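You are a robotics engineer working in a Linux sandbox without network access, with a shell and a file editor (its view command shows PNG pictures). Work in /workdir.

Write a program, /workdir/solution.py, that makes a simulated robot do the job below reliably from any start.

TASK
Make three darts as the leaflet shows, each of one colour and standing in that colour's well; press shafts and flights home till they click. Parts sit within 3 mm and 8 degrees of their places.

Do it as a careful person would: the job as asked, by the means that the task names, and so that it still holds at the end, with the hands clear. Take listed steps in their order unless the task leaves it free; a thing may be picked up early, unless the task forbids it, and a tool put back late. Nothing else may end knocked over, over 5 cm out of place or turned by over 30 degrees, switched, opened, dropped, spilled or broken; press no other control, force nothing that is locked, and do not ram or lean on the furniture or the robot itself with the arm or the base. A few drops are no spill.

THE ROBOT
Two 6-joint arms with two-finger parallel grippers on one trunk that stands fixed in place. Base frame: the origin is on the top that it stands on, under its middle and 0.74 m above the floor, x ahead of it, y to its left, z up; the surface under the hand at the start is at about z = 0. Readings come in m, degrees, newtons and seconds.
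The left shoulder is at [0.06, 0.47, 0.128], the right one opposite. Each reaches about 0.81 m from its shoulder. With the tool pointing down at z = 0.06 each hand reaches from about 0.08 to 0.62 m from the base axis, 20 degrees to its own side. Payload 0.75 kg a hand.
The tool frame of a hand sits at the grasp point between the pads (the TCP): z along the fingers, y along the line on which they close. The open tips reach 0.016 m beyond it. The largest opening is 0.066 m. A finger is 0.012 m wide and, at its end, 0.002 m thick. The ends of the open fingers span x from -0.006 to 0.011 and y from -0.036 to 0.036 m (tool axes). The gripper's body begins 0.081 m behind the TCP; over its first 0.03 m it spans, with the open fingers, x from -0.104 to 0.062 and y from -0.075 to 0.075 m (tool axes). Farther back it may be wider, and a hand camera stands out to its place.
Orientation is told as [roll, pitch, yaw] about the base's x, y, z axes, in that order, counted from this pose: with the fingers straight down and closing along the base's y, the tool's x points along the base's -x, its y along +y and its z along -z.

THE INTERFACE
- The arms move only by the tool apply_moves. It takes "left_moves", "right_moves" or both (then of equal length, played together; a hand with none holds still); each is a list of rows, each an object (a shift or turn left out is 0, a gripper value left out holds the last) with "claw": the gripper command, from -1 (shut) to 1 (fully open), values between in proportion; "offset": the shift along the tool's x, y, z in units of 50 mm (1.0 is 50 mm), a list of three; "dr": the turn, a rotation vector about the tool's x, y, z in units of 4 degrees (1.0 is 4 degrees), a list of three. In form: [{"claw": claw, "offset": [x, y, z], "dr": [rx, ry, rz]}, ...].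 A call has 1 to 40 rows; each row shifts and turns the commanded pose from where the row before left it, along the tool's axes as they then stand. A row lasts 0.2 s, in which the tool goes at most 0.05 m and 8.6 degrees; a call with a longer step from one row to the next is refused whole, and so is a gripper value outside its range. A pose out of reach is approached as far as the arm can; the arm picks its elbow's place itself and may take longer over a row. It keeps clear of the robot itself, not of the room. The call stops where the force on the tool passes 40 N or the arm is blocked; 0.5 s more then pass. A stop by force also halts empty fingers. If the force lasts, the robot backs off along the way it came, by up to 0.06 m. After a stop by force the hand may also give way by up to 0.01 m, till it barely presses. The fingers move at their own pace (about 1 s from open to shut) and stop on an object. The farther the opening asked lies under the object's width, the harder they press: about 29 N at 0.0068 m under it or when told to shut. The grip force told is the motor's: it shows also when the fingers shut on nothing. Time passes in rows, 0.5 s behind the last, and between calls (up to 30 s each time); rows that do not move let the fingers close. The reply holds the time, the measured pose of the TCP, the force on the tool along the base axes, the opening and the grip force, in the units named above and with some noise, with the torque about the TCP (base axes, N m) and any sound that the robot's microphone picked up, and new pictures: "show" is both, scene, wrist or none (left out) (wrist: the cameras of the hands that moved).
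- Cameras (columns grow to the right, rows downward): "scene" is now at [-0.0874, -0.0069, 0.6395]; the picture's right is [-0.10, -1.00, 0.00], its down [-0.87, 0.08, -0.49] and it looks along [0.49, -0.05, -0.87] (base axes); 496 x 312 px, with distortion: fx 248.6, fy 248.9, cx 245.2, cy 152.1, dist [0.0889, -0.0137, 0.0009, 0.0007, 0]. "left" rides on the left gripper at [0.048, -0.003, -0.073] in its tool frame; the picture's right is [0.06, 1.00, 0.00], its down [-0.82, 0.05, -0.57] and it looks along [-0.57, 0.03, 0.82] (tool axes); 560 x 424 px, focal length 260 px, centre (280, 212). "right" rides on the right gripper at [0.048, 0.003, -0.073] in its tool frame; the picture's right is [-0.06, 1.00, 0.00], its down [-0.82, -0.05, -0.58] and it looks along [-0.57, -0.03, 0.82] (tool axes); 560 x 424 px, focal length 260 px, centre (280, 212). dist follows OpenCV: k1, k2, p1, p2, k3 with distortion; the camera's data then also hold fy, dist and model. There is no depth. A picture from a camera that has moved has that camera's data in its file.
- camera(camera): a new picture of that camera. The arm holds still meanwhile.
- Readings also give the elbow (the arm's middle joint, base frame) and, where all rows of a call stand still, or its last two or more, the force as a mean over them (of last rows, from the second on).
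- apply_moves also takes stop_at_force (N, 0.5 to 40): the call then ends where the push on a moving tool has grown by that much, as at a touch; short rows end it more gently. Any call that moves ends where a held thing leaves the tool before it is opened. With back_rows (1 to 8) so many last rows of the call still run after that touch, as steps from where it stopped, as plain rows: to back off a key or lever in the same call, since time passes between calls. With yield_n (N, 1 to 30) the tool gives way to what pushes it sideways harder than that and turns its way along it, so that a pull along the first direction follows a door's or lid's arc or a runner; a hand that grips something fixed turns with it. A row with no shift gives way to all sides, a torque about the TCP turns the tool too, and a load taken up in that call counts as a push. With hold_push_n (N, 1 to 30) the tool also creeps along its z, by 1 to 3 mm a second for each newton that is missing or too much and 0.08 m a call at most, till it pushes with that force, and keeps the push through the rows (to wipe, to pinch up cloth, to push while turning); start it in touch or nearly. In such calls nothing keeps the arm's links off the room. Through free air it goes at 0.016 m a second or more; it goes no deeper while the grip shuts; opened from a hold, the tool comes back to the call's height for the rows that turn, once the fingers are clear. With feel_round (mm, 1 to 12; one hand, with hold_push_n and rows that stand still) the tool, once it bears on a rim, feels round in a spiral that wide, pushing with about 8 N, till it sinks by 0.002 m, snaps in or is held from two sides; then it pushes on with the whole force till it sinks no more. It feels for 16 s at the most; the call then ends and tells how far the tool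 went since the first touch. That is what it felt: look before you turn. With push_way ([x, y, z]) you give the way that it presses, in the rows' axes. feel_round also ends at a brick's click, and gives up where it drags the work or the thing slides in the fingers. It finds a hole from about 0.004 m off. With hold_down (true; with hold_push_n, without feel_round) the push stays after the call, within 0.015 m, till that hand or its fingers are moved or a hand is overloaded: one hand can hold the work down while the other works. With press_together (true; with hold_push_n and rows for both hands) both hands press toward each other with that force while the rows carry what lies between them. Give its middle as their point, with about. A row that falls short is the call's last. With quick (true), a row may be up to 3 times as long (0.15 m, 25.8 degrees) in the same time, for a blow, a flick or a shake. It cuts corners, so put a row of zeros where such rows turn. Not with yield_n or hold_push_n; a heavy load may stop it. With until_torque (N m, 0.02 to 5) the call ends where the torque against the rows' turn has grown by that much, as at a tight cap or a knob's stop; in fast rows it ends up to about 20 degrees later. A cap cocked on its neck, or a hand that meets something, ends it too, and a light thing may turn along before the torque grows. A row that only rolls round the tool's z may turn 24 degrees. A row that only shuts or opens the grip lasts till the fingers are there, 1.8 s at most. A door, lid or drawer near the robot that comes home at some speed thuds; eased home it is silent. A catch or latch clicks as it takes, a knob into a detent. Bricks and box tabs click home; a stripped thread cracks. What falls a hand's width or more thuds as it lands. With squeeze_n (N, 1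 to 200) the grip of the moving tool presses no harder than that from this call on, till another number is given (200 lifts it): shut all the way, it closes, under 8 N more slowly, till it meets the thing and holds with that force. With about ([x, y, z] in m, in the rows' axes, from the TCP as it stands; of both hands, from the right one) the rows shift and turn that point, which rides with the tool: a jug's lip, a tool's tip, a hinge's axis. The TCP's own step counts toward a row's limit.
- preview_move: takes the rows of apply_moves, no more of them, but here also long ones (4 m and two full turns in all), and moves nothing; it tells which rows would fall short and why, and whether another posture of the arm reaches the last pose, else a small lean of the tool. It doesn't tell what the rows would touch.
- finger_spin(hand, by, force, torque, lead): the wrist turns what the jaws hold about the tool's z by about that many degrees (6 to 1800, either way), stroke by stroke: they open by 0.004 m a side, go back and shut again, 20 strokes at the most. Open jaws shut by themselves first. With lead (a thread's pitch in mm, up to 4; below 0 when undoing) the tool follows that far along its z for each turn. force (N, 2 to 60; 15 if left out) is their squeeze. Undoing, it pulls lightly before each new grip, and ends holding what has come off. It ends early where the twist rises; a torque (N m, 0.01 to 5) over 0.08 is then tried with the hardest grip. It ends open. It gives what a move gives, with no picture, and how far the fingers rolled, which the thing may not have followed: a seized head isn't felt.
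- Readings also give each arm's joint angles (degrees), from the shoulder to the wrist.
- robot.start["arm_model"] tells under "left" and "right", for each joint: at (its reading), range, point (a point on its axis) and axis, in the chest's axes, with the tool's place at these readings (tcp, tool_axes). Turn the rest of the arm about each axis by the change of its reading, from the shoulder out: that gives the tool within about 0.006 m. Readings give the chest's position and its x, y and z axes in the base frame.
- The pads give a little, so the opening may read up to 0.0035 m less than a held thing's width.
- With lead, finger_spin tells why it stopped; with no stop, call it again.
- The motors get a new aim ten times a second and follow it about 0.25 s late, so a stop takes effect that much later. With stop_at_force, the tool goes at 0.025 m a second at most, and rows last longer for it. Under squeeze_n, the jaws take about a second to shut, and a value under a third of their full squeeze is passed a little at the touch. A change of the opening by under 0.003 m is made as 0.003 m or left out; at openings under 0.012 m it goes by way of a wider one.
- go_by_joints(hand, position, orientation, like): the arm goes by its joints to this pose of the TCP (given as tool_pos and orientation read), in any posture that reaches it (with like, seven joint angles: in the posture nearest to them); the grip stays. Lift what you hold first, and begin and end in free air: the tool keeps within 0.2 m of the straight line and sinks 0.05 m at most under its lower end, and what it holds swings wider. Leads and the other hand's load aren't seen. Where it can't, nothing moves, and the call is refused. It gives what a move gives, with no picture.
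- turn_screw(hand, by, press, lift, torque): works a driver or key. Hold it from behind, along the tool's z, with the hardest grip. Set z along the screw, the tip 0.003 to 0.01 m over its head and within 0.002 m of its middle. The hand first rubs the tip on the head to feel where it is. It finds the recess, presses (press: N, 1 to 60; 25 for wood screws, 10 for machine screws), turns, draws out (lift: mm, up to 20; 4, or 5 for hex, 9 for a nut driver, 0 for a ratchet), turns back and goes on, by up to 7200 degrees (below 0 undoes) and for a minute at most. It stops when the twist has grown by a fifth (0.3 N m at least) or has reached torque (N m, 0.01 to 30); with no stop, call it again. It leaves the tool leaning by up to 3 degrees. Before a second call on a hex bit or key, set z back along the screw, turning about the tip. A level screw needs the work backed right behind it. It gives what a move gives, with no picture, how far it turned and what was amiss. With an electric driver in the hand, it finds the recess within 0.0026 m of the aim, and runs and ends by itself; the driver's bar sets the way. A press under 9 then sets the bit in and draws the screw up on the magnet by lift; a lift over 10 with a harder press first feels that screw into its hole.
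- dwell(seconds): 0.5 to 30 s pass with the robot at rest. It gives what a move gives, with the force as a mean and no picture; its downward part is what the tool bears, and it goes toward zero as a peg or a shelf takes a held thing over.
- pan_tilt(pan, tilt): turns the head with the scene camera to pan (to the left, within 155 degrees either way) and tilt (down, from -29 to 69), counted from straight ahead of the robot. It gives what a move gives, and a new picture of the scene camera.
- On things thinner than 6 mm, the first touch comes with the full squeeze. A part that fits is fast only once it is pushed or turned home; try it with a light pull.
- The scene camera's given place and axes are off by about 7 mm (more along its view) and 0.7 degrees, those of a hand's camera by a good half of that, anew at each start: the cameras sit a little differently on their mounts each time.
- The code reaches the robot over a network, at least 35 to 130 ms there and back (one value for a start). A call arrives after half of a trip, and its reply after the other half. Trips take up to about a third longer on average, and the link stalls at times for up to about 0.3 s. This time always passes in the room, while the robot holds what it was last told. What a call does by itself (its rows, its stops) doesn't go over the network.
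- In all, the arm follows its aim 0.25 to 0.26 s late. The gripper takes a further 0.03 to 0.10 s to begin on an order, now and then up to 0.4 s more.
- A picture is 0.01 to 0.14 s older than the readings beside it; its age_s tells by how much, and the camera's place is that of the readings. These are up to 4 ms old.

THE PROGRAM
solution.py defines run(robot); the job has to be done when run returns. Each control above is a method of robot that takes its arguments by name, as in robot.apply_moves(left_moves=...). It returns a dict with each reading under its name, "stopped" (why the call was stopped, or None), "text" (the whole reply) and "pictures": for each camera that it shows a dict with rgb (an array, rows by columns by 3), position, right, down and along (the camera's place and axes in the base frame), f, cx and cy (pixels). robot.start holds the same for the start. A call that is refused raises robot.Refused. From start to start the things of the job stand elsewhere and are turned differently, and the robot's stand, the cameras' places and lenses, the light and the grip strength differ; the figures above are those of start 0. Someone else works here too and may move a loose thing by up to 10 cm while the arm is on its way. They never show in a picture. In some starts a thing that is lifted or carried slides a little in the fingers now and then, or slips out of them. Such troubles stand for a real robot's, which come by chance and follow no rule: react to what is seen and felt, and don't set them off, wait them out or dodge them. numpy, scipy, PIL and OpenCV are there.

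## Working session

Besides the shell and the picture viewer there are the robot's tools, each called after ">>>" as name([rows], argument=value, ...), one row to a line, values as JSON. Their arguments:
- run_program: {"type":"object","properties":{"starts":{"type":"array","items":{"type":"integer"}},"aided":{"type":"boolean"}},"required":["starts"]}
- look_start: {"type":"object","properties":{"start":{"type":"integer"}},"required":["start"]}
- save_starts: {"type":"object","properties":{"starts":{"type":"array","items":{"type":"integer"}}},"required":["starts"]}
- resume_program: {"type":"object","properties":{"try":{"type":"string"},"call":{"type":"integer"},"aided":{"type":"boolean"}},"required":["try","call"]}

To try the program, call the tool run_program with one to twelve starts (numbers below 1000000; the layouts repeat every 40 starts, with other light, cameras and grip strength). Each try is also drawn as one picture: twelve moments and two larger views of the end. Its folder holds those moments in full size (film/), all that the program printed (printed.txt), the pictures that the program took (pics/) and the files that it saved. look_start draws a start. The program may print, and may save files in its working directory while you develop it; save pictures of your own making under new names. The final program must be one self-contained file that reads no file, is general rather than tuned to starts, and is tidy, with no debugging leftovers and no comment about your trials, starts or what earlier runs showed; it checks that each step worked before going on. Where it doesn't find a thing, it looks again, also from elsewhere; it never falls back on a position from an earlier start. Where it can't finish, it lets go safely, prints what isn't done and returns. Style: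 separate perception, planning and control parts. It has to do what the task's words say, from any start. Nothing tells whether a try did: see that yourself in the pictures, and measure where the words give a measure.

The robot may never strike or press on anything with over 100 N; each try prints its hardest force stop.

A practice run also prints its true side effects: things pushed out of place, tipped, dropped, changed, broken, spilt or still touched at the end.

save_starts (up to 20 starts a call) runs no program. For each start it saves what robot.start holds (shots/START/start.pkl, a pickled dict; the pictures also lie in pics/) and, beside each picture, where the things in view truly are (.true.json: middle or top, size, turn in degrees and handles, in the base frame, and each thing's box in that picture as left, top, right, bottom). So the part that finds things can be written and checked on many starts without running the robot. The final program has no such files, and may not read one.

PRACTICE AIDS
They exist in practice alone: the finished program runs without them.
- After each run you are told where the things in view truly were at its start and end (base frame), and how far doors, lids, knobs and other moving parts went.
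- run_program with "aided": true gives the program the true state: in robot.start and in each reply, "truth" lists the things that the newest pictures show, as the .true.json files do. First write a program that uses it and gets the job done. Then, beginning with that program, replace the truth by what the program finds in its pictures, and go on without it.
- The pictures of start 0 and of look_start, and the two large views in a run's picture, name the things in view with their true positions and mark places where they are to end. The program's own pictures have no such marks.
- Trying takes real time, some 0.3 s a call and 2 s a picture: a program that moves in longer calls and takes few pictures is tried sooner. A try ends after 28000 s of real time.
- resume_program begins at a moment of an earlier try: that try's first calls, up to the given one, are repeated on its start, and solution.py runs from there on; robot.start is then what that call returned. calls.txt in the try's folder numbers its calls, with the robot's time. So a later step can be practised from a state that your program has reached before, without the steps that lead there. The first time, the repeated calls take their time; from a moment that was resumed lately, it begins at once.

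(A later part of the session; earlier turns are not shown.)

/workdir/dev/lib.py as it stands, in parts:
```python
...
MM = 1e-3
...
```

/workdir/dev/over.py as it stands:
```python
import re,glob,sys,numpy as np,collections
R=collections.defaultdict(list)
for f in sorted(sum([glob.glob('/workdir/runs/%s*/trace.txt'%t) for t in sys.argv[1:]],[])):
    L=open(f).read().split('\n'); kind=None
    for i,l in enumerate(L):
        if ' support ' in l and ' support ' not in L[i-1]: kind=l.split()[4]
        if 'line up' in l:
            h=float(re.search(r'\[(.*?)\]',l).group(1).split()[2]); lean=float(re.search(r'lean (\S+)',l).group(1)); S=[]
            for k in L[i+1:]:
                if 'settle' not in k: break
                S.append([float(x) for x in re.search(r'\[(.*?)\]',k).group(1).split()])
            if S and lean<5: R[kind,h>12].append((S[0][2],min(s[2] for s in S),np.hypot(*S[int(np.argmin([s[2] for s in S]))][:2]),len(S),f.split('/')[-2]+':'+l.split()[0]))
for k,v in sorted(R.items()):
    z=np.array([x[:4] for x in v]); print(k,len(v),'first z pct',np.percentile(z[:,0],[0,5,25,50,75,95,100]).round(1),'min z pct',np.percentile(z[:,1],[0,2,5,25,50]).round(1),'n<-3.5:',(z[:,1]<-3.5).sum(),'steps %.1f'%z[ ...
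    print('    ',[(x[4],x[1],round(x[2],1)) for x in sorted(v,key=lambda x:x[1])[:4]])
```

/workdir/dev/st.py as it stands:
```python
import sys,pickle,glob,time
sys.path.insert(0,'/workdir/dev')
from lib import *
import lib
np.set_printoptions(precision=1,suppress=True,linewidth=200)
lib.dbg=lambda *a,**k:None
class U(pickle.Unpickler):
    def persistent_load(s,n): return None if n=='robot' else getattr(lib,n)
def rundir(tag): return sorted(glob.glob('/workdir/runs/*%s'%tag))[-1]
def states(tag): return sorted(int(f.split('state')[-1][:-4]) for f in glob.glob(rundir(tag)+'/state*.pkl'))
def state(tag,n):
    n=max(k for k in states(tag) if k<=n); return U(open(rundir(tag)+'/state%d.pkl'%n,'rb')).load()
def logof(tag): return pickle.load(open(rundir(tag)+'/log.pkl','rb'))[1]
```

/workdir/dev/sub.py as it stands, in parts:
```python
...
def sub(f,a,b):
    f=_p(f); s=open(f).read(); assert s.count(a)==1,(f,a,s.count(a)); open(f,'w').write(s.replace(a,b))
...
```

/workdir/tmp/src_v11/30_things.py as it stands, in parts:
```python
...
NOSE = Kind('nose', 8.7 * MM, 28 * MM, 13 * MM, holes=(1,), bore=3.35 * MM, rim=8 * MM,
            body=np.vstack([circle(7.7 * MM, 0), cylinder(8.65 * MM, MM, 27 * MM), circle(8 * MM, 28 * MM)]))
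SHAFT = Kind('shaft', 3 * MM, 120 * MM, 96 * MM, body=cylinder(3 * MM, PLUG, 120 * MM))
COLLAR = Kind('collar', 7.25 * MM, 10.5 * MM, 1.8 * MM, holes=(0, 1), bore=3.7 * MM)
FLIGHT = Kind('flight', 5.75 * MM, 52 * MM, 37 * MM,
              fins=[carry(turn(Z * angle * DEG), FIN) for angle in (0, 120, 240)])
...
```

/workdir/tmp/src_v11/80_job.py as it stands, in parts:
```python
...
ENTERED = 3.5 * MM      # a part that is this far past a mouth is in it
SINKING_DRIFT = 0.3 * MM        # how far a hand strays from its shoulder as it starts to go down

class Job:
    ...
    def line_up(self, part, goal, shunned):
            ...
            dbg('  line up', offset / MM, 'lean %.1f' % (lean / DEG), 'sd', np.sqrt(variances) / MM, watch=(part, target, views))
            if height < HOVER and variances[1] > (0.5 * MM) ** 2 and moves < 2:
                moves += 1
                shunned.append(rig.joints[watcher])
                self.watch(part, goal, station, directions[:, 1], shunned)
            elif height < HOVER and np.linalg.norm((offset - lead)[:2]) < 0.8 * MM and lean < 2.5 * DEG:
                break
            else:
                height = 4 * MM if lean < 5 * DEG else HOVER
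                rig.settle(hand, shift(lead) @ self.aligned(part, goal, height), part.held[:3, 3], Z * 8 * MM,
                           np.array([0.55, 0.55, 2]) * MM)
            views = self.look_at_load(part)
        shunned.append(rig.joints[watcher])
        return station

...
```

```bash
cd /workdir; cat > tmp/e.py <<'E'
from sub import *
sub('80_job',"SINKING_DRIFT = 0.3 * MM ","""# How far above its mouth a part is lined up: more than the hand overshoots when it holds a part that way.
LINE_UP_HEIGHTS = {NOSE: 5 * MM, SHAFT: 7.5 * MM, COLLAR: 6 * MM, FLIGHT: 4 * MM}
SINKING_DRIFT = 0.3 * MM """)
sub('80_job',"height = 4 * MM if lean","height = LINE_UP_HEIGHTS[part.kind] if lean")
E
cat dev/sub.py; PYTHONPATH=dev dev/py tmp/e.py; diff tmp/src_v11/80_job.py src/80_job.py; grep -n "^class Kind" -B1 -A6 src/30_things.py; dev/build.sh sol dev/tail.py; cd dev; ./py -c "import lib; print(lib.LINE_UP_HEIGHTS.values())"; cd ..; rm -rf runs/033_* runs/034_* runs/031_start11 runs/031_start12; df -h /workdir | tail -1
```

```text
def _p(f): return '/workdir/'+f if '/' in f else '/workdir/src/%s.py'%f
def sub(f,a,b):
    f=_p(f); s=open(f).read(); assert s.count(a)==1,(f,a,s.count(a)); open(f,'w').write(s.replace(a,b))
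def between(f,a,b,new):
    f=_p(f); s=open(f).read(); i=s.index(a); j=s.index(b,i) if b else len(s); open(f,'w').write(s[:i]+new+s[j:])
7a8,9
> # How far above its mouth a part is lined up: more than the hand overshoots when it holds a part that way.
> LINE_UP_HEIGHTS = {NOSE: 5 * MM, SHAFT: 7.5 * MM, COLLAR: 6 * MM, FLIGHT: 4 * MM}
350c352
<                 height = 4 * MM if lean < 5 * DEG else HOVER
---
>                 height = LINE_UP_HEIGHTS[part.kind] if lean < 5 * DEG else HOVER
34-
35:class Kind:
36-    """The shape of a kind of part: a cylinder, maybe with fins, and with holes at its ends (0 or 1).
37-
38-    The fingertips hold it no lower than `lowest_grip`. `body` is the piece of the
39-    cylinder that shows its colour.
40-    """
41-
dict_values([0.005, 0.0075, 0.006, 0.004])
/dev/vda        252G   52G   31G  64% /
```

>>> run_program(starts=[1021,1023,272,273,274,275,276,277,278,279], aided=true)

```text
start 1021: the program ran to its end; ended at 812 s after 519 calls; force stops 0; side effects: none; picture: runs/048_start1021/film.png
truly, at the start (base frame, m): dart stand middle [0.268, -0.055, 0.016], turned -86.0 degrees; red dart nose middle [0.429, 0.144, 0.023], turned 133.0 degrees; brass collar middle [0.128, 0.038, 0.006], turned -54.0 degrees; blue dart nose middle [0.354, -0.034, 0.014], turned -37.0 degrees; brass collar middle [0.158, -0.111, 0.006], turned -140.0 degrees; green dart nose middle [0.183, 0.225, 0.023], turned 55.0 degrees; brass collar middle [0.184, -0.35, 0.015], turned 58.0 degrees; red dart shaft middle [0.387, 0.153, 0.071], turned -92.0 degrees; red dart flight middle [0.344, -0.427, 0.011], turned 102.0 degrees; blue dart shaft middle [0.391, 0.283, 0.071], turned -92.0 degrees; blue dart flight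 middle [0.441, -0.306, 0.023], turned 128.0 degrees; green dart shaft middle [0.389, 0.218, 0.071], turned -92.0 degrees; green dart flight middle [0.357, -0.185, 0.014], turned 39.0 degrees; flight board middle [0.313, -0.311, 0.011], turned -92.0 degrees; shaft board middle [0.329, 0.22, 0.017], turned -92.0 degrees; dart leaflet middle [0.568, -0.054, 0.133], turned -92.0 degrees
truly, at the end (base frame, m): dart stand middle [0.268, -0.055, 0.016], turned -86.0 degrees; red dart nose middle [0.262, 0.019, 0.036], turned 175.0 degrees; brass collar middle [0.262, 0.02, 0.056], turned -72.0 degrees; blue dart nose middle [0.268, -0.055, 0.036], turned -35.0 degrees; brass collar middle [0.268, -0.056, 0.056], turned -49.0 degrees; green dart nose middle [0.273, -0.13, 0.036], turned 140.0 degrees; brass collar middle [0.273, -0.13, 0.056], turned -100.0 degrees; red dart shaft middle [0.262, 0.019, 0.096], turned -136.0 degrees; red dart flight middle [0.266, 0.022, 0.166], turned 117.0 degrees; blue dart shaft middle [0.268, -0.055, 0.096], turned -167.0 degrees; blue dart flight middle [0.266, -0.051, 0.166], turned -150.0 degrees; green dart shaft middle [0.273, -0.13, 0.096], turned 117.0 degrees; green dart flight middle [0.274, -0.126, 0.166], turned 168.0 degrees; flight board middle [0.313, -0.311, 0.011], turned -92.0 degrees; shaft board middle [0.328, 0.22, 0.017], turned -92.0 degrees; dart leaflet middle [0.568, -0.054, 0.133], turned -92.0 degrees
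Setback with the green dart: the brass collar is not where it was.
All three darts are made.

start 1023: the program ran to its end; ended at 838 s after 556 calls; force stops 0; side effects: none; picture: runs/048_start1023/film.png
truly, at the start (base frame, m): dart stand middle [0.296, -0.03, 0.016], turned -98.0 degrees; red dart nose middle [0.157, 0.009, 0.014], turned -54.0 degrees; brass collar middle [0.431, -0.299, 0.015], turned 135.0 degrees; blue dart nose middle [0.363, 0.183, 0.023], turned -10.0 degrees; brass collar middle [0.215, -0.28, 0.015], turned -89.0 degrees; green dart nose middle [0.157, 0.175, 0.009], turned 89.0 degrees; brass collar middle [0.176, -0.309, 0.007], turned -86.0 degrees; red dart shaft middle [0.389, 0.161, 0.071], turned -89.0 degrees; red dart flight middle [0.304, -0.395, 0.023], turned -72.0 degrees; blue dart shaft middle [0.388, 0.291, 0.071], turned -89.0 degrees; blue dart flight middle [0.4, -0.438, 0.014], turned -170.0 degrees; green dart shaft middle [0.389, 0.226, 0.071], turned -89.0 degrees; green dart flight middle [0.31, -0.255, 0.023], turned -116.0 degrees; shaft board middle [0.328, 0.226, 0.017], turned -90.0 degrees; flight board middle [0.333, -0.305, 0.011], turned -89.0 degrees; dart leaflet middle [0.577, -0.038, 0.133], turned -89.0 degrees
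truly, at the end (base frame, m): dart stand middle [0.296, -0.03, 0.016], turned -98.0 degrees; red dart nose middle [0.306, 0.044, 0.036], turned 57.0 degrees; brass collar middle [0.285, -0.104, 0.056], turned 165.0 degrees; blue dart nose middle [0.295, -0.029, 0.036], turned -94.0 degrees; brass collar middle [0.295, -0.029, 0.056], turned 122.0 degrees; green dart nose middle [0.285, -0.104, 0.036], turned 86.0 degrees; brass collar middle [0.306, 0.044, 0.056], turned 99.0 degrees; red dart shaft middle [0.306, 0.044, 0.096], turned -15.0 degrees; red dart flight middle [0.304, 0.048, 0.166], turned -152.0 degrees; blue dart shaft middle [0.295, -0.029, 0.096], turned 165.0 degrees; blue dart flight middle [0.296, -0.025, 0.166], turned 168.0 degrees; green dart shaft middle [0.285, -0.104, 0.096], turned -13.0 degrees; green dart flight middle [0.288, -0.1, 0.166], turned 146.0 degrees; flight board middle [0.333, -0.305, 0.011], turned -90.0 degrees; shaft board middle [0.328, 0.226, 0.017], turned -89.0 degrees; dart leaflet middle [0.577, -0.038, 0.133], turned -89.0 degrees
Setback with the blue dart: the brass collar is not where it was.
All three darts are made.

start 272: the program ran to its end; ended at 690 s after 484 calls; force stops 0; side effects: none; picture: runs/048_start272/film.png
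truly, at the start (base frame, m): dart stand middle [0.263, -0.002, 0.016], turned -92.0 degrees; red dart nose middle [0.408, 0.18, 0.023], turned 50.0 degrees; brass collar middle [0.173, -0.246, 0.015], turned 179.0 degrees; blue dart nose middle [0.285, 0.258, 0.023], turned 31.0 degrees; brass collar middle [0.498, -0.301, 0.006], turned 51.0 degrees; green dart nose middle [0.356, 0.066, 0.014], turned -106.0 degrees; brass collar middle [0.197, -0.4, 0.007], turned -2.0 degrees; red dart shaft middle [0.374, 0.189, 0.071], turned -91.0 degrees; red dart flight middle [0.183, -0.309, 0.023], turned -32.0 degrees; blue dart shaft middle [0.376, 0.319, 0.071], turned -91.0 degrees; blue dart flight middle [0.416, -0.07, 0.014], turned -95.0 degrees; green dart shaft middle [0.375, 0.254, 0.071], turned -91.0 degrees; green dart flight middle [0.332, -0.451, 0.014], turned 72.0 degrees; flight board middle [0.303, -0.276, 0.011], turned -91.0 degrees; dart leaflet middle [0.555, -0.016, 0.133], turned -91.0 degrees; shaft board middle [0.315, 0.255, 0.017], turned -91.0 degrees
truly, at the end (base frame, m): dart stand middle [0.263, -0.002, 0.016], turned -92.0 degrees; red dart nose middle [0.266, 0.072, 0.036], turned 137.0 degrees; brass collar middle [0.264, -0.002, 0.056], turned -55.0 degrees; blue dart nose middle [0.264, -0.002, 0.036], turned 32.0 degrees; brass collar middle [0.26, -0.077, 0.056], turned 95.0 degrees; green dart nose middle [0.26, -0.078, 0.036], turned -105.0 degrees; brass collar middle [0.266, 0.072, 0.056], turned 70.0 degrees; red dart shaft middle [0.266, 0.072, 0.096], turned -122.0 degrees; red dart flight middle [0.271, 0.072, 0.166], turned 90.0 degrees; blue dart shaft middle [0.264, -0.002, 0.096], turned -88.0 degrees; blue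 dart flight middle [0.263, -0.007, 0.166], turned -15.0 degrees; green dart shaft middle [0.26, -0.078, 0.096], turned -148.0 degrees; green dart flight middle [0.263, -0.074, 0.166], turned 147.0 degrees; shaft board middle [0.314, 0.255, 0.017], turned -91.0 degrees; flight board middle [0.304, -0.276, 0.011], turned -91.0 degrees; dart leaflet middle [0.556, -0.016, 0.133], turned -91.0 degrees
All three darts are made.

start 273: the program ran to its end; ended at 806 s after 541 calls; force stops 0; side effects: none; picture: runs/048_start273/film.png
truly, at the start (base frame, m): dart stand middle [0.292, -0.04, 0.016], turned -94.0 degrees; red dart nose middle [0.354, 0.102, 0.009], turned -3.0 degrees; brass collar middle [0.4, -0.477, 0.006], turned 103.0 degrees; blue dart nose middle [0.414, 0.046, 0.014], turned -176.0 degrees; brass collar middle [0.204, -0.336, 0.015], turned 58.0 degrees; green dart nose middle [0.211, -0.05, 0.014], turned -29.0 degrees; brass collar middle [0.206, -0.219, 0.015], turned -89.0 degrees; red dart shaft middle [0.38, 0.173, 0.071], turned -90.0 degrees; red dart flight middle [0.445, -0.314, 0.023], turned 13.0 degrees; blue dart shaft middle [0.38, 0.303, 0.071], turned -90.0 degrees; blue dart flight middle [0.282, -0.457, 0.014], turned -167.0 degrees; green dart shaft middle [0.38, 0.238, 0.071], turned -90.0 degrees; green dart flight middle [0.423, -0.085, 0.014], turned 80.0 degrees; shaft board middle [0.32, 0.238, 0.017], turned -90.0 degrees; flight board middle [0.32, -0.293, 0.011], turned -90.0 degrees; dart leaflet middle [0.566, -0.028, 0.133], turned -90.0 degrees
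truly, at the end (base frame, m): dart stand middle [0.32, -0.051, 0.016], turned -91.0 degrees; red dart nose middle [0.321, 0.024, 0.036], turned -2.0 degrees; brass collar middle [0.318, -0.127, 0.056], turned 162.0 degrees; blue dart nose middle [0.32, -0.052, 0.036], turned 110.0 degrees; brass collar middle [0.321, 0.024, 0.056], turned -163.0 degrees; green dart nose middle [0.318, -0.126, 0.036], turned -32.0 degrees; brass collar middle [0.32, -0.052, 0.056], turned 0.0 degrees; red dart shaft middle [0.321, 0.024, 0.096], turned -87.0 degrees; red dart flight middle [0.324, 0.028, 0.166], turned 148.0 degrees; blue dart shaft middle [0.32, -0.052, 0.096], turned -105.0 degrees; blue dart flight middle [0.323, -0.048, 0.166], turned 138.0 degrees; green dart shaft middle [0.318, -0.126, 0.096], turned -135.0 degrees; green dart flight middle [0.317, -0.122, 0.166], turned -162.0 degrees; flight board middle [0.32, -0.293, 0.011], turned -90.0 degrees; shaft board middle [0.318, 0.239, 0.017], turned -90.0 degrees; dart leaflet middle [0.566, -0.028, 0.133], turned -90.0 degrees
Setback with the green dart: the green well is not seen where it should be.
The stand has been moved.
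All three darts are made.

start 274: the program ran to its end; ended at 820 s after 553 calls; force stops 0; side effects: none; picture: runs/048_start274/film.png
truly, at the start (base frame, m): dart stand middle [0.27, -0.017, 0.016], turned -94.0 degrees; red dart nose middle [0.232, 0.277, 0.023], turned 146.0 degrees; brass collar middle [0.416, -0.15, 0.006], turned 46.0 degrees; blue dart nose middle [0.393, 0.006, 0.014], turned -170.0 degrees; brass collar middle [0.4, -0.476, 0.006], turned -108.0 degrees; green dart nose middle [0.36, 0.244, 0.023], turned 115.0 degrees; brass collar middle [0.097, -0.351, 0.006], turned -14.0 degrees; red dart shaft middle [0.387, 0.174, 0.071], turned -92.0 degrees; red dart flight middle [0.44, -0.394, 0.023], turned 17.0 degrees; blue dart shaft middle [0.391, 0.304, 0.071], turned -92.0 degrees; blue dart flight middle [0.181, -0.038, 0.014], turned -16.0 degrees; green dart shaft middle [0.389, 0.239, 0.071], turned -92.0 degrees; green dart flight middle [0.169, 0.02, 0.014], turned 128.0 degrees; flight board middle [0.313, -0.29, 0.011], turned -92.0 degrees; shaft board middle [0.329, 0.241, 0.017], turned -92.0 degrees; dart leaflet middle [0.567, -0.033, 0.133], turned -92.0 degrees
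truly, at the end (base frame, m): dart stand middle [0.27, -0.017, 0.016], turned -94.0 degrees; red dart nose middle [0.275, 0.057, 0.036], turned 144.0 degrees; brass collar middle [0.264, -0.092, 0.056], turned -89.0 degrees; blue dart nose middle [0.27, -0.017, 0.036], turned -172.0 degrees; brass collar middle [0.27, -0.017, 0.056], turned -172.0 degrees; green dart nose middle [0.264, -0.092, 0.036], turned 25.0 degrees; brass collar middle [0.275, 0.057, 0.056], turned -60.0 degrees; red dart shaft middle [0.275, 0.057, 0.096], turned -150.0 degrees; red dart flight middle [0.278, 0.061, 0.166], turned 139.0 degrees; blue dart shaft middle [0.27, -0.017, 0.096], turned 179.0 degrees; blue dart flight middle [0.266, -0.015, 0.166], turned -123.0 degrees; green dart shaft middle [0.264, -0.092, 0.096], turned 165.0 degrees; green dart flight middle [0.261, -0.095, 0.166], turned -46.0 degrees; flight board middle [0.313, -0.29, 0.011], turned -92.0 degrees; shaft board middle [0.328, 0.242, 0.017], turned -91.0 degrees; dart leaflet middle [0.567, -0.033, 0.133], turned -92.0 degrees
Setback with the blue dart: the right hand finds no clear way.
All three darts are made.

start 275: the program ran to its end; ended at 843 s after 563 calls; force stops 0; side effects: none; picture: runs/048_start275/film.png
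truly, at the start (base frame, m): dart stand middle [0.264, -0.024, 0.016], turned -94.0 degrees; red dart nose middle [0.267, 0.106, 0.009], turned 176.0 degrees; brass collar middle [0.186, -0.393, 0.015], turned -93.0 degrees; blue dart nose middle [0.186, 0.302, 0.023], turned 121.0 degrees; brass collar middle [0.35, -0.073, 0.006], turned -38.0 degrees; green dart nose middle [0.401, 0.18, 0.023], turned -1.0 degrees; brass collar middle [0.469, -0.492, 0.006], turned 80.0 degrees; red dart shaft middle [0.374, 0.17, 0.071], turned -88.0 degrees; red dart flight middle [0.163, -0.227, 0.011], turned -20.0 degrees; blue dart shaft middle [0.37, 0.3, 0.071], turned -88.0 degrees; blue dart flight middle [0.233, -0.2, 0.023], turned -165.0 degrees; green dart shaft middle [0.372, 0.235, 0.071], turned -88.0 degrees; green dart flight middle [0.267, -0.328, 0.023], turned 32.0 degrees; flight board middle [0.326, -0.297, 0.011], turned -88.0 degrees; shaft board middle [0.312, 0.234, 0.017], turned -89.0 degrees; dart leaflet middle [0.565, -0.026, 0.133], turned -88.0 degrees
truly, at the end (base frame, m): dart stand middle [0.264, -0.024, 0.016], turned -94.0 degrees; red dart nose middle [0.271, 0.05, 0.036], turned -86.0 degrees; brass collar middle [0.271, 0.05, 0.056], turned 161.0 degrees; blue dart nose middle [0.264, -0.025, 0.036], turned -149.0 degrees; brass collar middle [0.264, -0.025, 0.056], turned -66.0 degrees; green dart nose middle [0.259, -0.1, 0.036], turned 74.0 degrees; brass collar middle [0.259, -0.1, 0.056], turned 125.0 degrees; red dart shaft middle [0.271, 0.05, 0.096], turned -16.0 degrees; red dart flight middle [0.275, 0.05, 0.166], turned 91.0 degrees; blue dart shaft middle [0.264, -0.025, 0.096], turned -151.0 degrees; blue dart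 flight middle [0.262, -0.021, 0.166], turned -150.0 degrees; green dart shaft middle [0.259, -0.1, 0.096], turned -104.0 degrees; green dart flight middle [0.26, -0.095, 0.166], turned 160.0 degrees; flight board middle [0.326, -0.297, 0.011], turned -88.0 degrees; shaft board middle [0.312, 0.234, 0.017], turned -89.0 degrees; dart leaflet middle [0.565, -0.026, 0.133], turned -88.0 degrees
All three darts are made.

start 276: the program ran to its end; ended at 691 s after 474 calls; force stops 0; side effects: none; picture: runs/048_start276/film.png
truly, at the start (base frame, m): dart stand middle [0.295, -0.042, 0.016], turned -88.0 degrees; red dart nose middle [0.192, 0.303, 0.023], turned -53.0 degrees; brass collar middle [0.412, 0.027, 0.006], turned -78.0 degrees; blue dart nose middle [0.241, 0.28, 0.023], turned 50.0 degrees; brass collar middle [0.392, -0.247, 0.015], turned -21.0 degrees; green dart nose middle [0.435, 0.443, 0.014], turned -103.0 degrees; brass collar middle [0.307, -0.398, 0.015], turned -55.0 degrees; red dart shaft middle [0.397, 0.174, 0.071], turned -89.0 degrees; red dart flight middle [0.426, -0.382, 0.023], turned -36.0 degrees; blue dart shaft middle [0.396, 0.304, 0.071], turned -90.0 degrees; blue dart flight middle [0.191, -0.11, 0.014], turned -158.0 degrees; green dart shaft middle [0.396, 0.239, 0.071], turned -89.0 degrees; green dart flight middle [0.476, -0.266, 0.023], turned 21.0 degrees; shaft board middle [0.336, 0.239, 0.017], turned -90.0 degrees; flight board middle [0.341, -0.293, 0.011], turned -89.0 degrees; dart leaflet middle [0.585, -0.025, 0.133], turned -89.0 degrees
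truly, at the end (base frame, m): dart stand middle [0.295, -0.042, 0.016], turned -88.0 degrees; red dart nose middle [0.293, 0.033, 0.036], turned -8.0 degrees; blue dart nose middle [0.295, -0.042, 0.036], turned -174.0 degrees; brass collar middle [0.295, -0.043, 0.056], turned -15.0 degrees; green dart nose middle [0.297, -0.117, 0.036], turned 94.0 degrees; brass collar middle [0.297, -0.118, 0.056], turned -10.0 degrees; red dart shaft middle [0.293, 0.033, 0.096], turned -16.0 degrees; red dart flight middle [0.295, 0.037, 0.166], turned 144.0 degrees; blue dart shaft middle [0.295, -0.042, 0.096], turned 180.0 degrees; blue dart flight middle [0.295, -0.047, 0.166], turned -2.0 degrees; green dart shaft middle [0.297, -0.117, 0.096], turned 133.0 degrees; green dart flight middle [0.299, -0.114, 0.166], turned 148.0 degrees; flight board middle [0.341, -0.293, 0.011], turned -89.0 degrees; shaft board middle [0.336, 0.239, 0.017], turned -90.0 degrees; dart leaflet middle [0.585, -0.025, 0.133], turned -89.0 degrees
All three darts are made.

start 277: the program ran to its end; ended at 732 s after 490 calls; force stops 0; side effects: none; picture: runs/048_start277/film.png
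truly, at the start (base frame, m): dart stand middle [0.276, -0.025, 0.016], turned -86.0 degrees; red dart nose middle [0.19, -0.127, 0.014], turned 160.0 degrees; brass collar middle [0.401, -0.369, 0.015], turned -174.0 degrees; blue dart nose middle [0.407, 0.345, 0.023], turned 115.0 degrees; brass collar middle [0.501, -0.492, 0.006], turned 162.0 degrees; green dart nose middle [0.174, 0.184, 0.023], turned -90.0 degrees; brass collar middle [0.181, -0.351, 0.015], turned 80.0 degrees; red dart shaft middle [0.376, 0.182, 0.071], turned -91.0 degrees; red dart flight middle [0.458, -0.28, 0.023], turned 80.0 degrees; blue dart shaft middle [0.377, 0.312, 0.071], turned -91.0 degrees; blue dart flight middle [0.383, -0.124, 0.014], turned 65.0 degrees; green dart shaft middle [0.376, 0.247, 0.071], turned -91.0 degrees; green dart flight middle [0.43, -0.223, 0.023], turned -56.0 degrees; flight board middle [0.311, -0.283, 0.011], turned -90.0 degrees; dart leaflet middle [0.56, -0.02, 0.133], turned -90.0 degrees; shaft board middle [0.316, 0.248, 0.017], turned -91.0 degrees
truly, at the end (base frame, m): dart stand middle [0.276, -0.025, 0.016], turned -86.0 degrees; red dart nose middle [0.271, 0.05, 0.036], turned 161.0 degrees; brass collar middle [0.276, -0.024, 0.056], turned 5.0 degrees; blue dart nose middle [0.276, -0.024, 0.036], turned 160.0 degrees; brass collar middle [0.281, -0.1, 0.056], turned 66.0 degrees; green dart nose middle [0.281, -0.1, 0.036], turned 73.0 degrees; brass collar middle [0.271, 0.05, 0.056], turned 17.0 degrees; red dart shaft middle [0.271, 0.05, 0.096], turned -120.0 degrees; red dart flight middle [0.275, 0.051, 0.166], turned 93.0 degrees; blue dart shaft middle [0.276, -0.024, 0.096], turned -136.0 degrees; blue dart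 flight middle [0.277, -0.02, 0.166], turned 162.0 degrees; green dart shaft middle [0.281, -0.1, 0.096], turned -171.0 degrees; green dart flight middle [0.285, -0.097, 0.166], turned 124.0 degrees; flight board middle [0.312, -0.283, 0.011], turned -91.0 degrees; shaft board middle [0.316, 0.248, 0.017], turned -91.0 degrees; dart leaflet middle [0.56, -0.02, 0.133], turned -90.0 degrees
All three darts are made.

start 278: the program ran to its end; ended at 718 s after 480 calls; force stops 0; side effects: none; picture: runs/048_start278/film.png
truly, at the start (base frame, m): dart stand middle [0.281, -0.006, 0.016], turned -85.0 degrees; red dart nose middle [0.183, -0.085, 0.014], turned 128.0 degrees; brass collar middle [0.448, -0.299, 0.015], turned -116.0 degrees; blue dart nose middle [0.362, 0.336, 0.023], turned -67.0 degrees; brass collar middle [0.197, -0.252, 0.015], turned 12.0 degrees; green dart nose middle [0.172, -0.019, 0.014], turned -16.0 degrees; brass collar middle [0.418, -0.197, 0.015], turned -121.0 degrees; red dart shaft middle [0.393, 0.18, 0.071], turned -93.0 degrees; red dart flight middle [0.377, -0.216, 0.023], turned -123.0 degrees; blue dart shaft middle [0.4, 0.31, 0.071], turned -93.0 degrees; blue dart flight middle [0.259, -0.252, 0.023], turned 155.0 degrees; green dart shaft middle [0.397, 0.245, 0.071], turned -93.0 degrees; green dart flight middle [0.194, -0.43, 0.014], turned 52.0 degrees; shaft board middle [0.336, 0.249, 0.017], turned -93.0 degrees; flight board middle [0.306, -0.282, 0.011], turned -93.0 degrees; dart leaflet middle [0.568, -0.031, 0.133], turned -93.0 degrees
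truly, at the end (base frame, m): dart stand middle [0.281, -0.006, 0.016], turned -85.0 degrees; red dart nose middle [0.274, 0.069, 0.036], turned 127.0 degrees; brass collar middle [0.288, -0.08, 0.056], turned -71.0 degrees; blue dart nose middle [0.281, -0.005, 0.036], turned -66.0 degrees; brass collar middle [0.281, -0.006, 0.056], turned 58.0 degrees; green dart nose middle [0.288, -0.08, 0.036], turned -17.0 degrees; brass collar middle [0.274, 0.069, 0.056], turned -23.0 degrees; red dart shaft middle [0.274, 0.069, 0.096], turned 121.0 degrees; red dart flight middle [0.272, 0.073, 0.166], turned -150.0 degrees; blue dart shaft middle [0.281, -0.005, 0.096], turned -165.0 degrees; blue dart flight middle [0.284, -0.002, 0.166], turned 136.0 degrees; green dart shaft middle [0.288, -0.08, 0.096], turned -166.0 degrees; green dart flight middle [0.29, -0.076, 0.166], turned 163.0 degrees; flight board middle [0.306, -0.282, 0.011], turned -93.0 degrees; shaft board middle [0.336, 0.249, 0.017], turned -93.0 degrees; dart leaflet middle [0.568, -0.031, 0.133], turned -93.0 degrees
All three darts are made.

start 279: the program ran to its end; ended at 771 s after 503 calls; force stops 0; side effects: none; picture: runs/048_start279/film.png
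truly, at the start (base frame, m): dart stand middle [0.261, -0.045, 0.016], turned -85.0 degrees; red dart nose middle [0.186, 0.252, 0.023], turned 112.0 degrees; brass collar middle [0.253, -0.406, 0.015], turned 162.0 degrees; blue dart nose middle [0.369, 0.407, 0.014], turned 160.0 degrees; brass collar middle [0.433, -0.228, 0.015], turned -57.0 degrees; green dart nose middle [0.319, 0.283, 0.023], turned 8.0 degrees; brass collar middle [0.305, -0.226, 0.015], turned -82.0 degrees; red dart shaft middle [0.379, 0.167, 0.071], turned -89.0 degrees; red dart flight middle [0.445, -0.29, 0.023], turned -139.0 degrees; blue dart shaft middle [0.378, 0.297, 0.071], turned -89.0 degrees; blue dart flight middle [0.429, -0.154, 0.014], turned -154.0 degrees; green dart shaft middle [0.379, 0.232, 0.071], turned -89.0 degrees; green dart flight middle [0.348, -0.111, 0.014], turned 89.0 degrees; shaft board middle [0.318, 0.232, 0.017], turned -89.0 degrees; dart leaflet middle [0.568, -0.032, 0.133], turned -89.0 degrees; flight board middle [0.325, -0.299, 0.011], turned -89.0 degrees
truly, at the end (base frame, m): dart stand middle [0.261, -0.045, 0.016], turned -85.0 degrees; red dart nose middle [0.254, 0.029, 0.036], turned 111.0 degrees; brass collar middle [0.254, 0.029, 0.056], turned 57.0 degrees; blue dart nose middle [0.261, -0.046, 0.036], turned -5.0 degrees; brass collar middle [0.261, -0.046, 0.056], turned -148.0 degrees; green dart nose middle [0.268, -0.12, 0.036], turned -66.0 degrees; brass collar middle [0.267, -0.12, 0.056], turned -21.0 degrees; red dart shaft middle [0.254, 0.029, 0.096], turned 164.0 degrees; red dart flight middle [0.256, 0.033, 0.166], turned 151.0 degrees; blue dart shaft middle [0.261, -0.046, 0.096], turned 120.0 degrees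; blue dart flight middle [0.264, -0.05, 0.166], turned 31.0 degrees; green dart shaft middle [0.268, -0.12, 0.096], turned -15.0 degrees; green dart flight middle [0.27, -0.116, 0.166], turned 147.0 degrees; flight board middle [0.324, -0.299, 0.011], turned -89.0 degrees; shaft board middle [0.318, 0.232, 0.017], turned -89.0 degrees; dart leaflet middle [0.568, -0.032, 0.133], turned -89.0 degrees
All three darts are made.
```

```bash
cd /workdir/dev; ./py audit.py $(ls ../runs | grep ^048); ./py over.py 048 | grep -v "^  "; ./py over2.py 048 | tail -16; for t in 042 048; do echo $t $(cat ../runs/${t}_*/trace.txt | grep -c "line up") $(ls -d ../runs/${t}_* | wc -l); done; grep -n "SETBACK" -B3 -A8 ../runs/048_start273/trace.txt | cut -c1-150
```

```text
art1021 OK F16 DET1 EAS2 | |  275 413.6 SETBACK green collar the brass collar is not where it was 
art1023 OK F17 DET3 EAS1 | |  311 474.3 SETBACK blue collar the brass collar is not where it was 
tart272 OK F17 DET1 EAS2 | |
tart273 OK F22 DET2 EAS1 | stand@56-60:30 |  73 95.7 SETBACK green nose the green well is not seen where it should be 
tart274 OK F18 DET3 EAS2 | |  470 686.0 SETBACK blue flight the right hand finds no clear way 
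tart275 OK F19 DET3 EAS1 | |
tart276 OK F19 EAS2 | |
tart277 OK F18 DET1 EAS1 | |
tart278 OK F19 DET1 EAS3 | |
tart279 OK F17 EAS3 | |
('collar', False) 9 first z pct [-3.  -2.9 -1.8 -0.8 -0.3  0.7  1.4] min z pct [-3.1 -3.1 -3.1 -3.  -1.5] n<-3.5: 0 steps 3.3
('collar', True) 30 first z pct [-6.5 -6.2 -3.4 -0.2  1.3  5.2  6.2] min z pct [-6.5 -6.4 -6.2 -4.  -1.4] n<-3.5: 8 steps 3.5
('flight', False) 16 first z pct [-3.7 -2.4  0.   1.   1.3  2.   2.2] min z pct [-3.7 -3.5 -3.1 -0.9 -0.3] n<-3.5: 1 steps 3.5
('flight', True) 30 first z pct [-2.2 -1.5 -0.1  1.4  2.2  3.2  5.4] min z pct [-3.6 -3.4 -3.  -1.7 -0.6] n<-3.5: 1 steps 4.0
('nose', False) 5 first z pct [-2.6 -2.5 -1.9  0.4  1.1  2.9  3.3] min z pct [-2.6 -2.5 -2.5 -1.9 -1.5] n<-3.5: 0 steps 4.0
('nose', True) 30 first z pct [-2.3 -1.7  0.   0.6  2.1  4.   6.4] min z pct [-5.3 -5.1 -4.7 -2.  -1.6] n<-3.5: 3 steps 4.2
('shaft', False) 10 first z pct [-6.6 -6.6 -5.1 -1.8 -1.   0.6  0.7] min z pct [-6.6 -6.6 -6.6 -6.  -3.6] n<-3.5: 5 steps 4.6
('shaft', True) 30 first z pct [-7.4 -6.8 -3.4 -0.4  0.7  1.9  2.3] min z pct [-7.4 -7.3 -6.9 -5.2 -3.4] n<-3.5: 13 steps 4.8
nose -9 3 2 lateral, drift, eased, jam [0.49 0.44 0.   0.  ]
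nose 3 5 13 lateral, drift, eased, jam [0.64 0.72 0.   0.  ]
nose 5 7 15 lateral, drift, eased, jam [0.62 0.66 0.13 0.  ]
nose 7 20 0 lateral, drift, eased, jam 
shaft -9 3 0 lateral, drift, eased, jam 
shaft 3 5 3 lateral, drift, eased, jam [1.47 1.3  0.   0.  ]
shaft 5 7 12 lateral, drift, eased, jam [0.63 0.68 0.   0.  ]
shaft 7 20 15 lateral, drift, eased, jam [0.82 0.68 0.   0.  ]
collar -9 3 0 lateral, drift, eased, jam 
collar 3 5 11 lateral, drift, eased, jam [0.64 0.5  0.   0.  ]
collar 5 7 16 lateral, drift, eased, jam [0.86 0.68 0.   0.  ]
collar 7 20 3 lateral, drift, eased, jam [0.75 0.32 0.   0.  ]
flight -9 3 4 lateral, drift, eased, jam [1.01 0.82 0.75 0.  ]
flight 3 5 23 lateral, drift, eased, jam [0.77 0.79 0.57 0.  ]
flight 5 7 3 lateral, drift, eased, jam [0.77 0.81 0.   0.  ]
flight 7 20 0 lateral, drift, eased, jam 
042 268 8
048 301 10
18-  73  95.7    purchase 14.38
19-  73  95.7     support green nose [8.1 6.9] [73, 20] [-0.2 -0.   0. ] [ 0.2 -0.2 -0. ]
20-  73  95.7     support green well [0.5 0.6] [57, 29] [ 4.7 -1.7 -0.6] [0.  0.1 0. ]
21:  73  95.7 SETBACK green nose the green well is not seen where it should be 
22-  77  98.7   travel left 1 [-43.7  23.8  75.6 -27.5  65.2 142.7] 22.00
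23-  80 100.9   travel left 1 [-58.8  -2.  111.  -16.1  37.8 -29.7] 22.00
24-  82 106.8   stand 86.13 33.37
25-  82 106.8 saved 82
26-  83 106.8   travel right 1 [ 52.4  18.9  91.6   1.8  70.6 -86.6] 22.00
27-  85 108.0   travel left 2 [-43.9  45.8  60.6 -51.9  70.5  95. ] 22.00
28-  87 113.7     register dark [-0.5  0.2] 13.65 0.45
29-  87 113.7     held first 0.76 0.18
numpy/_core/fromnumeric.py:3860: RuntimeWarning: Mean of empty slice.
  return _methods._mean(a, axis=axis, dtype=dtype,
numpy/_core/_methods.py:144: RuntimeWarning: invalid value encountered in scalar divide
  ret = ret.dtype.type(ret / rcount)
numpy/_core/_methods.py:222: RuntimeWarning: Degrees of freedom <= 0 for slice
  ret = _var(a, axis=axis, dtype=dtype, out=out, ddof=ddof,
numpy/_core/_methods.py:180: RuntimeWarning: invalid value encountered in divide
  arrmean = um.true_divide(arrmean, div, out=arrmean,
numpy/_core/_methods.py:214: RuntimeWarning: invalid value encountered in scalar divide
  ret = ret.dtype.type(ret / rcount)
```

```bash
cd /workdir; dev/py dev/final.py; diff tmp/final_v11.py solution.py; cp solution.py tmp/final_v12.py; cp -r src tmp/src_v12; grep -n "dbg\|_save\|truth\|open(" solution.py | head
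```

```text
undefined set()
2777 lines
2190a2191,2192
> # How far above its mouth a part is lined up: more than the hand overshoots when it holds a part that way.
> LINE_UP_HEIGHTS = {NOSE: 5 * MM, SHAFT: 7.5 * MM, COLLAR: 6 * MM, FLIGHT: 4 * MM}
2522c2524
<                 height = 4 * MM if lean < 5 * DEG else HOVER
---
>                 height = LINE_UP_HEIGHTS[part.kind] if lean < 5 * DEG else HOVER
```

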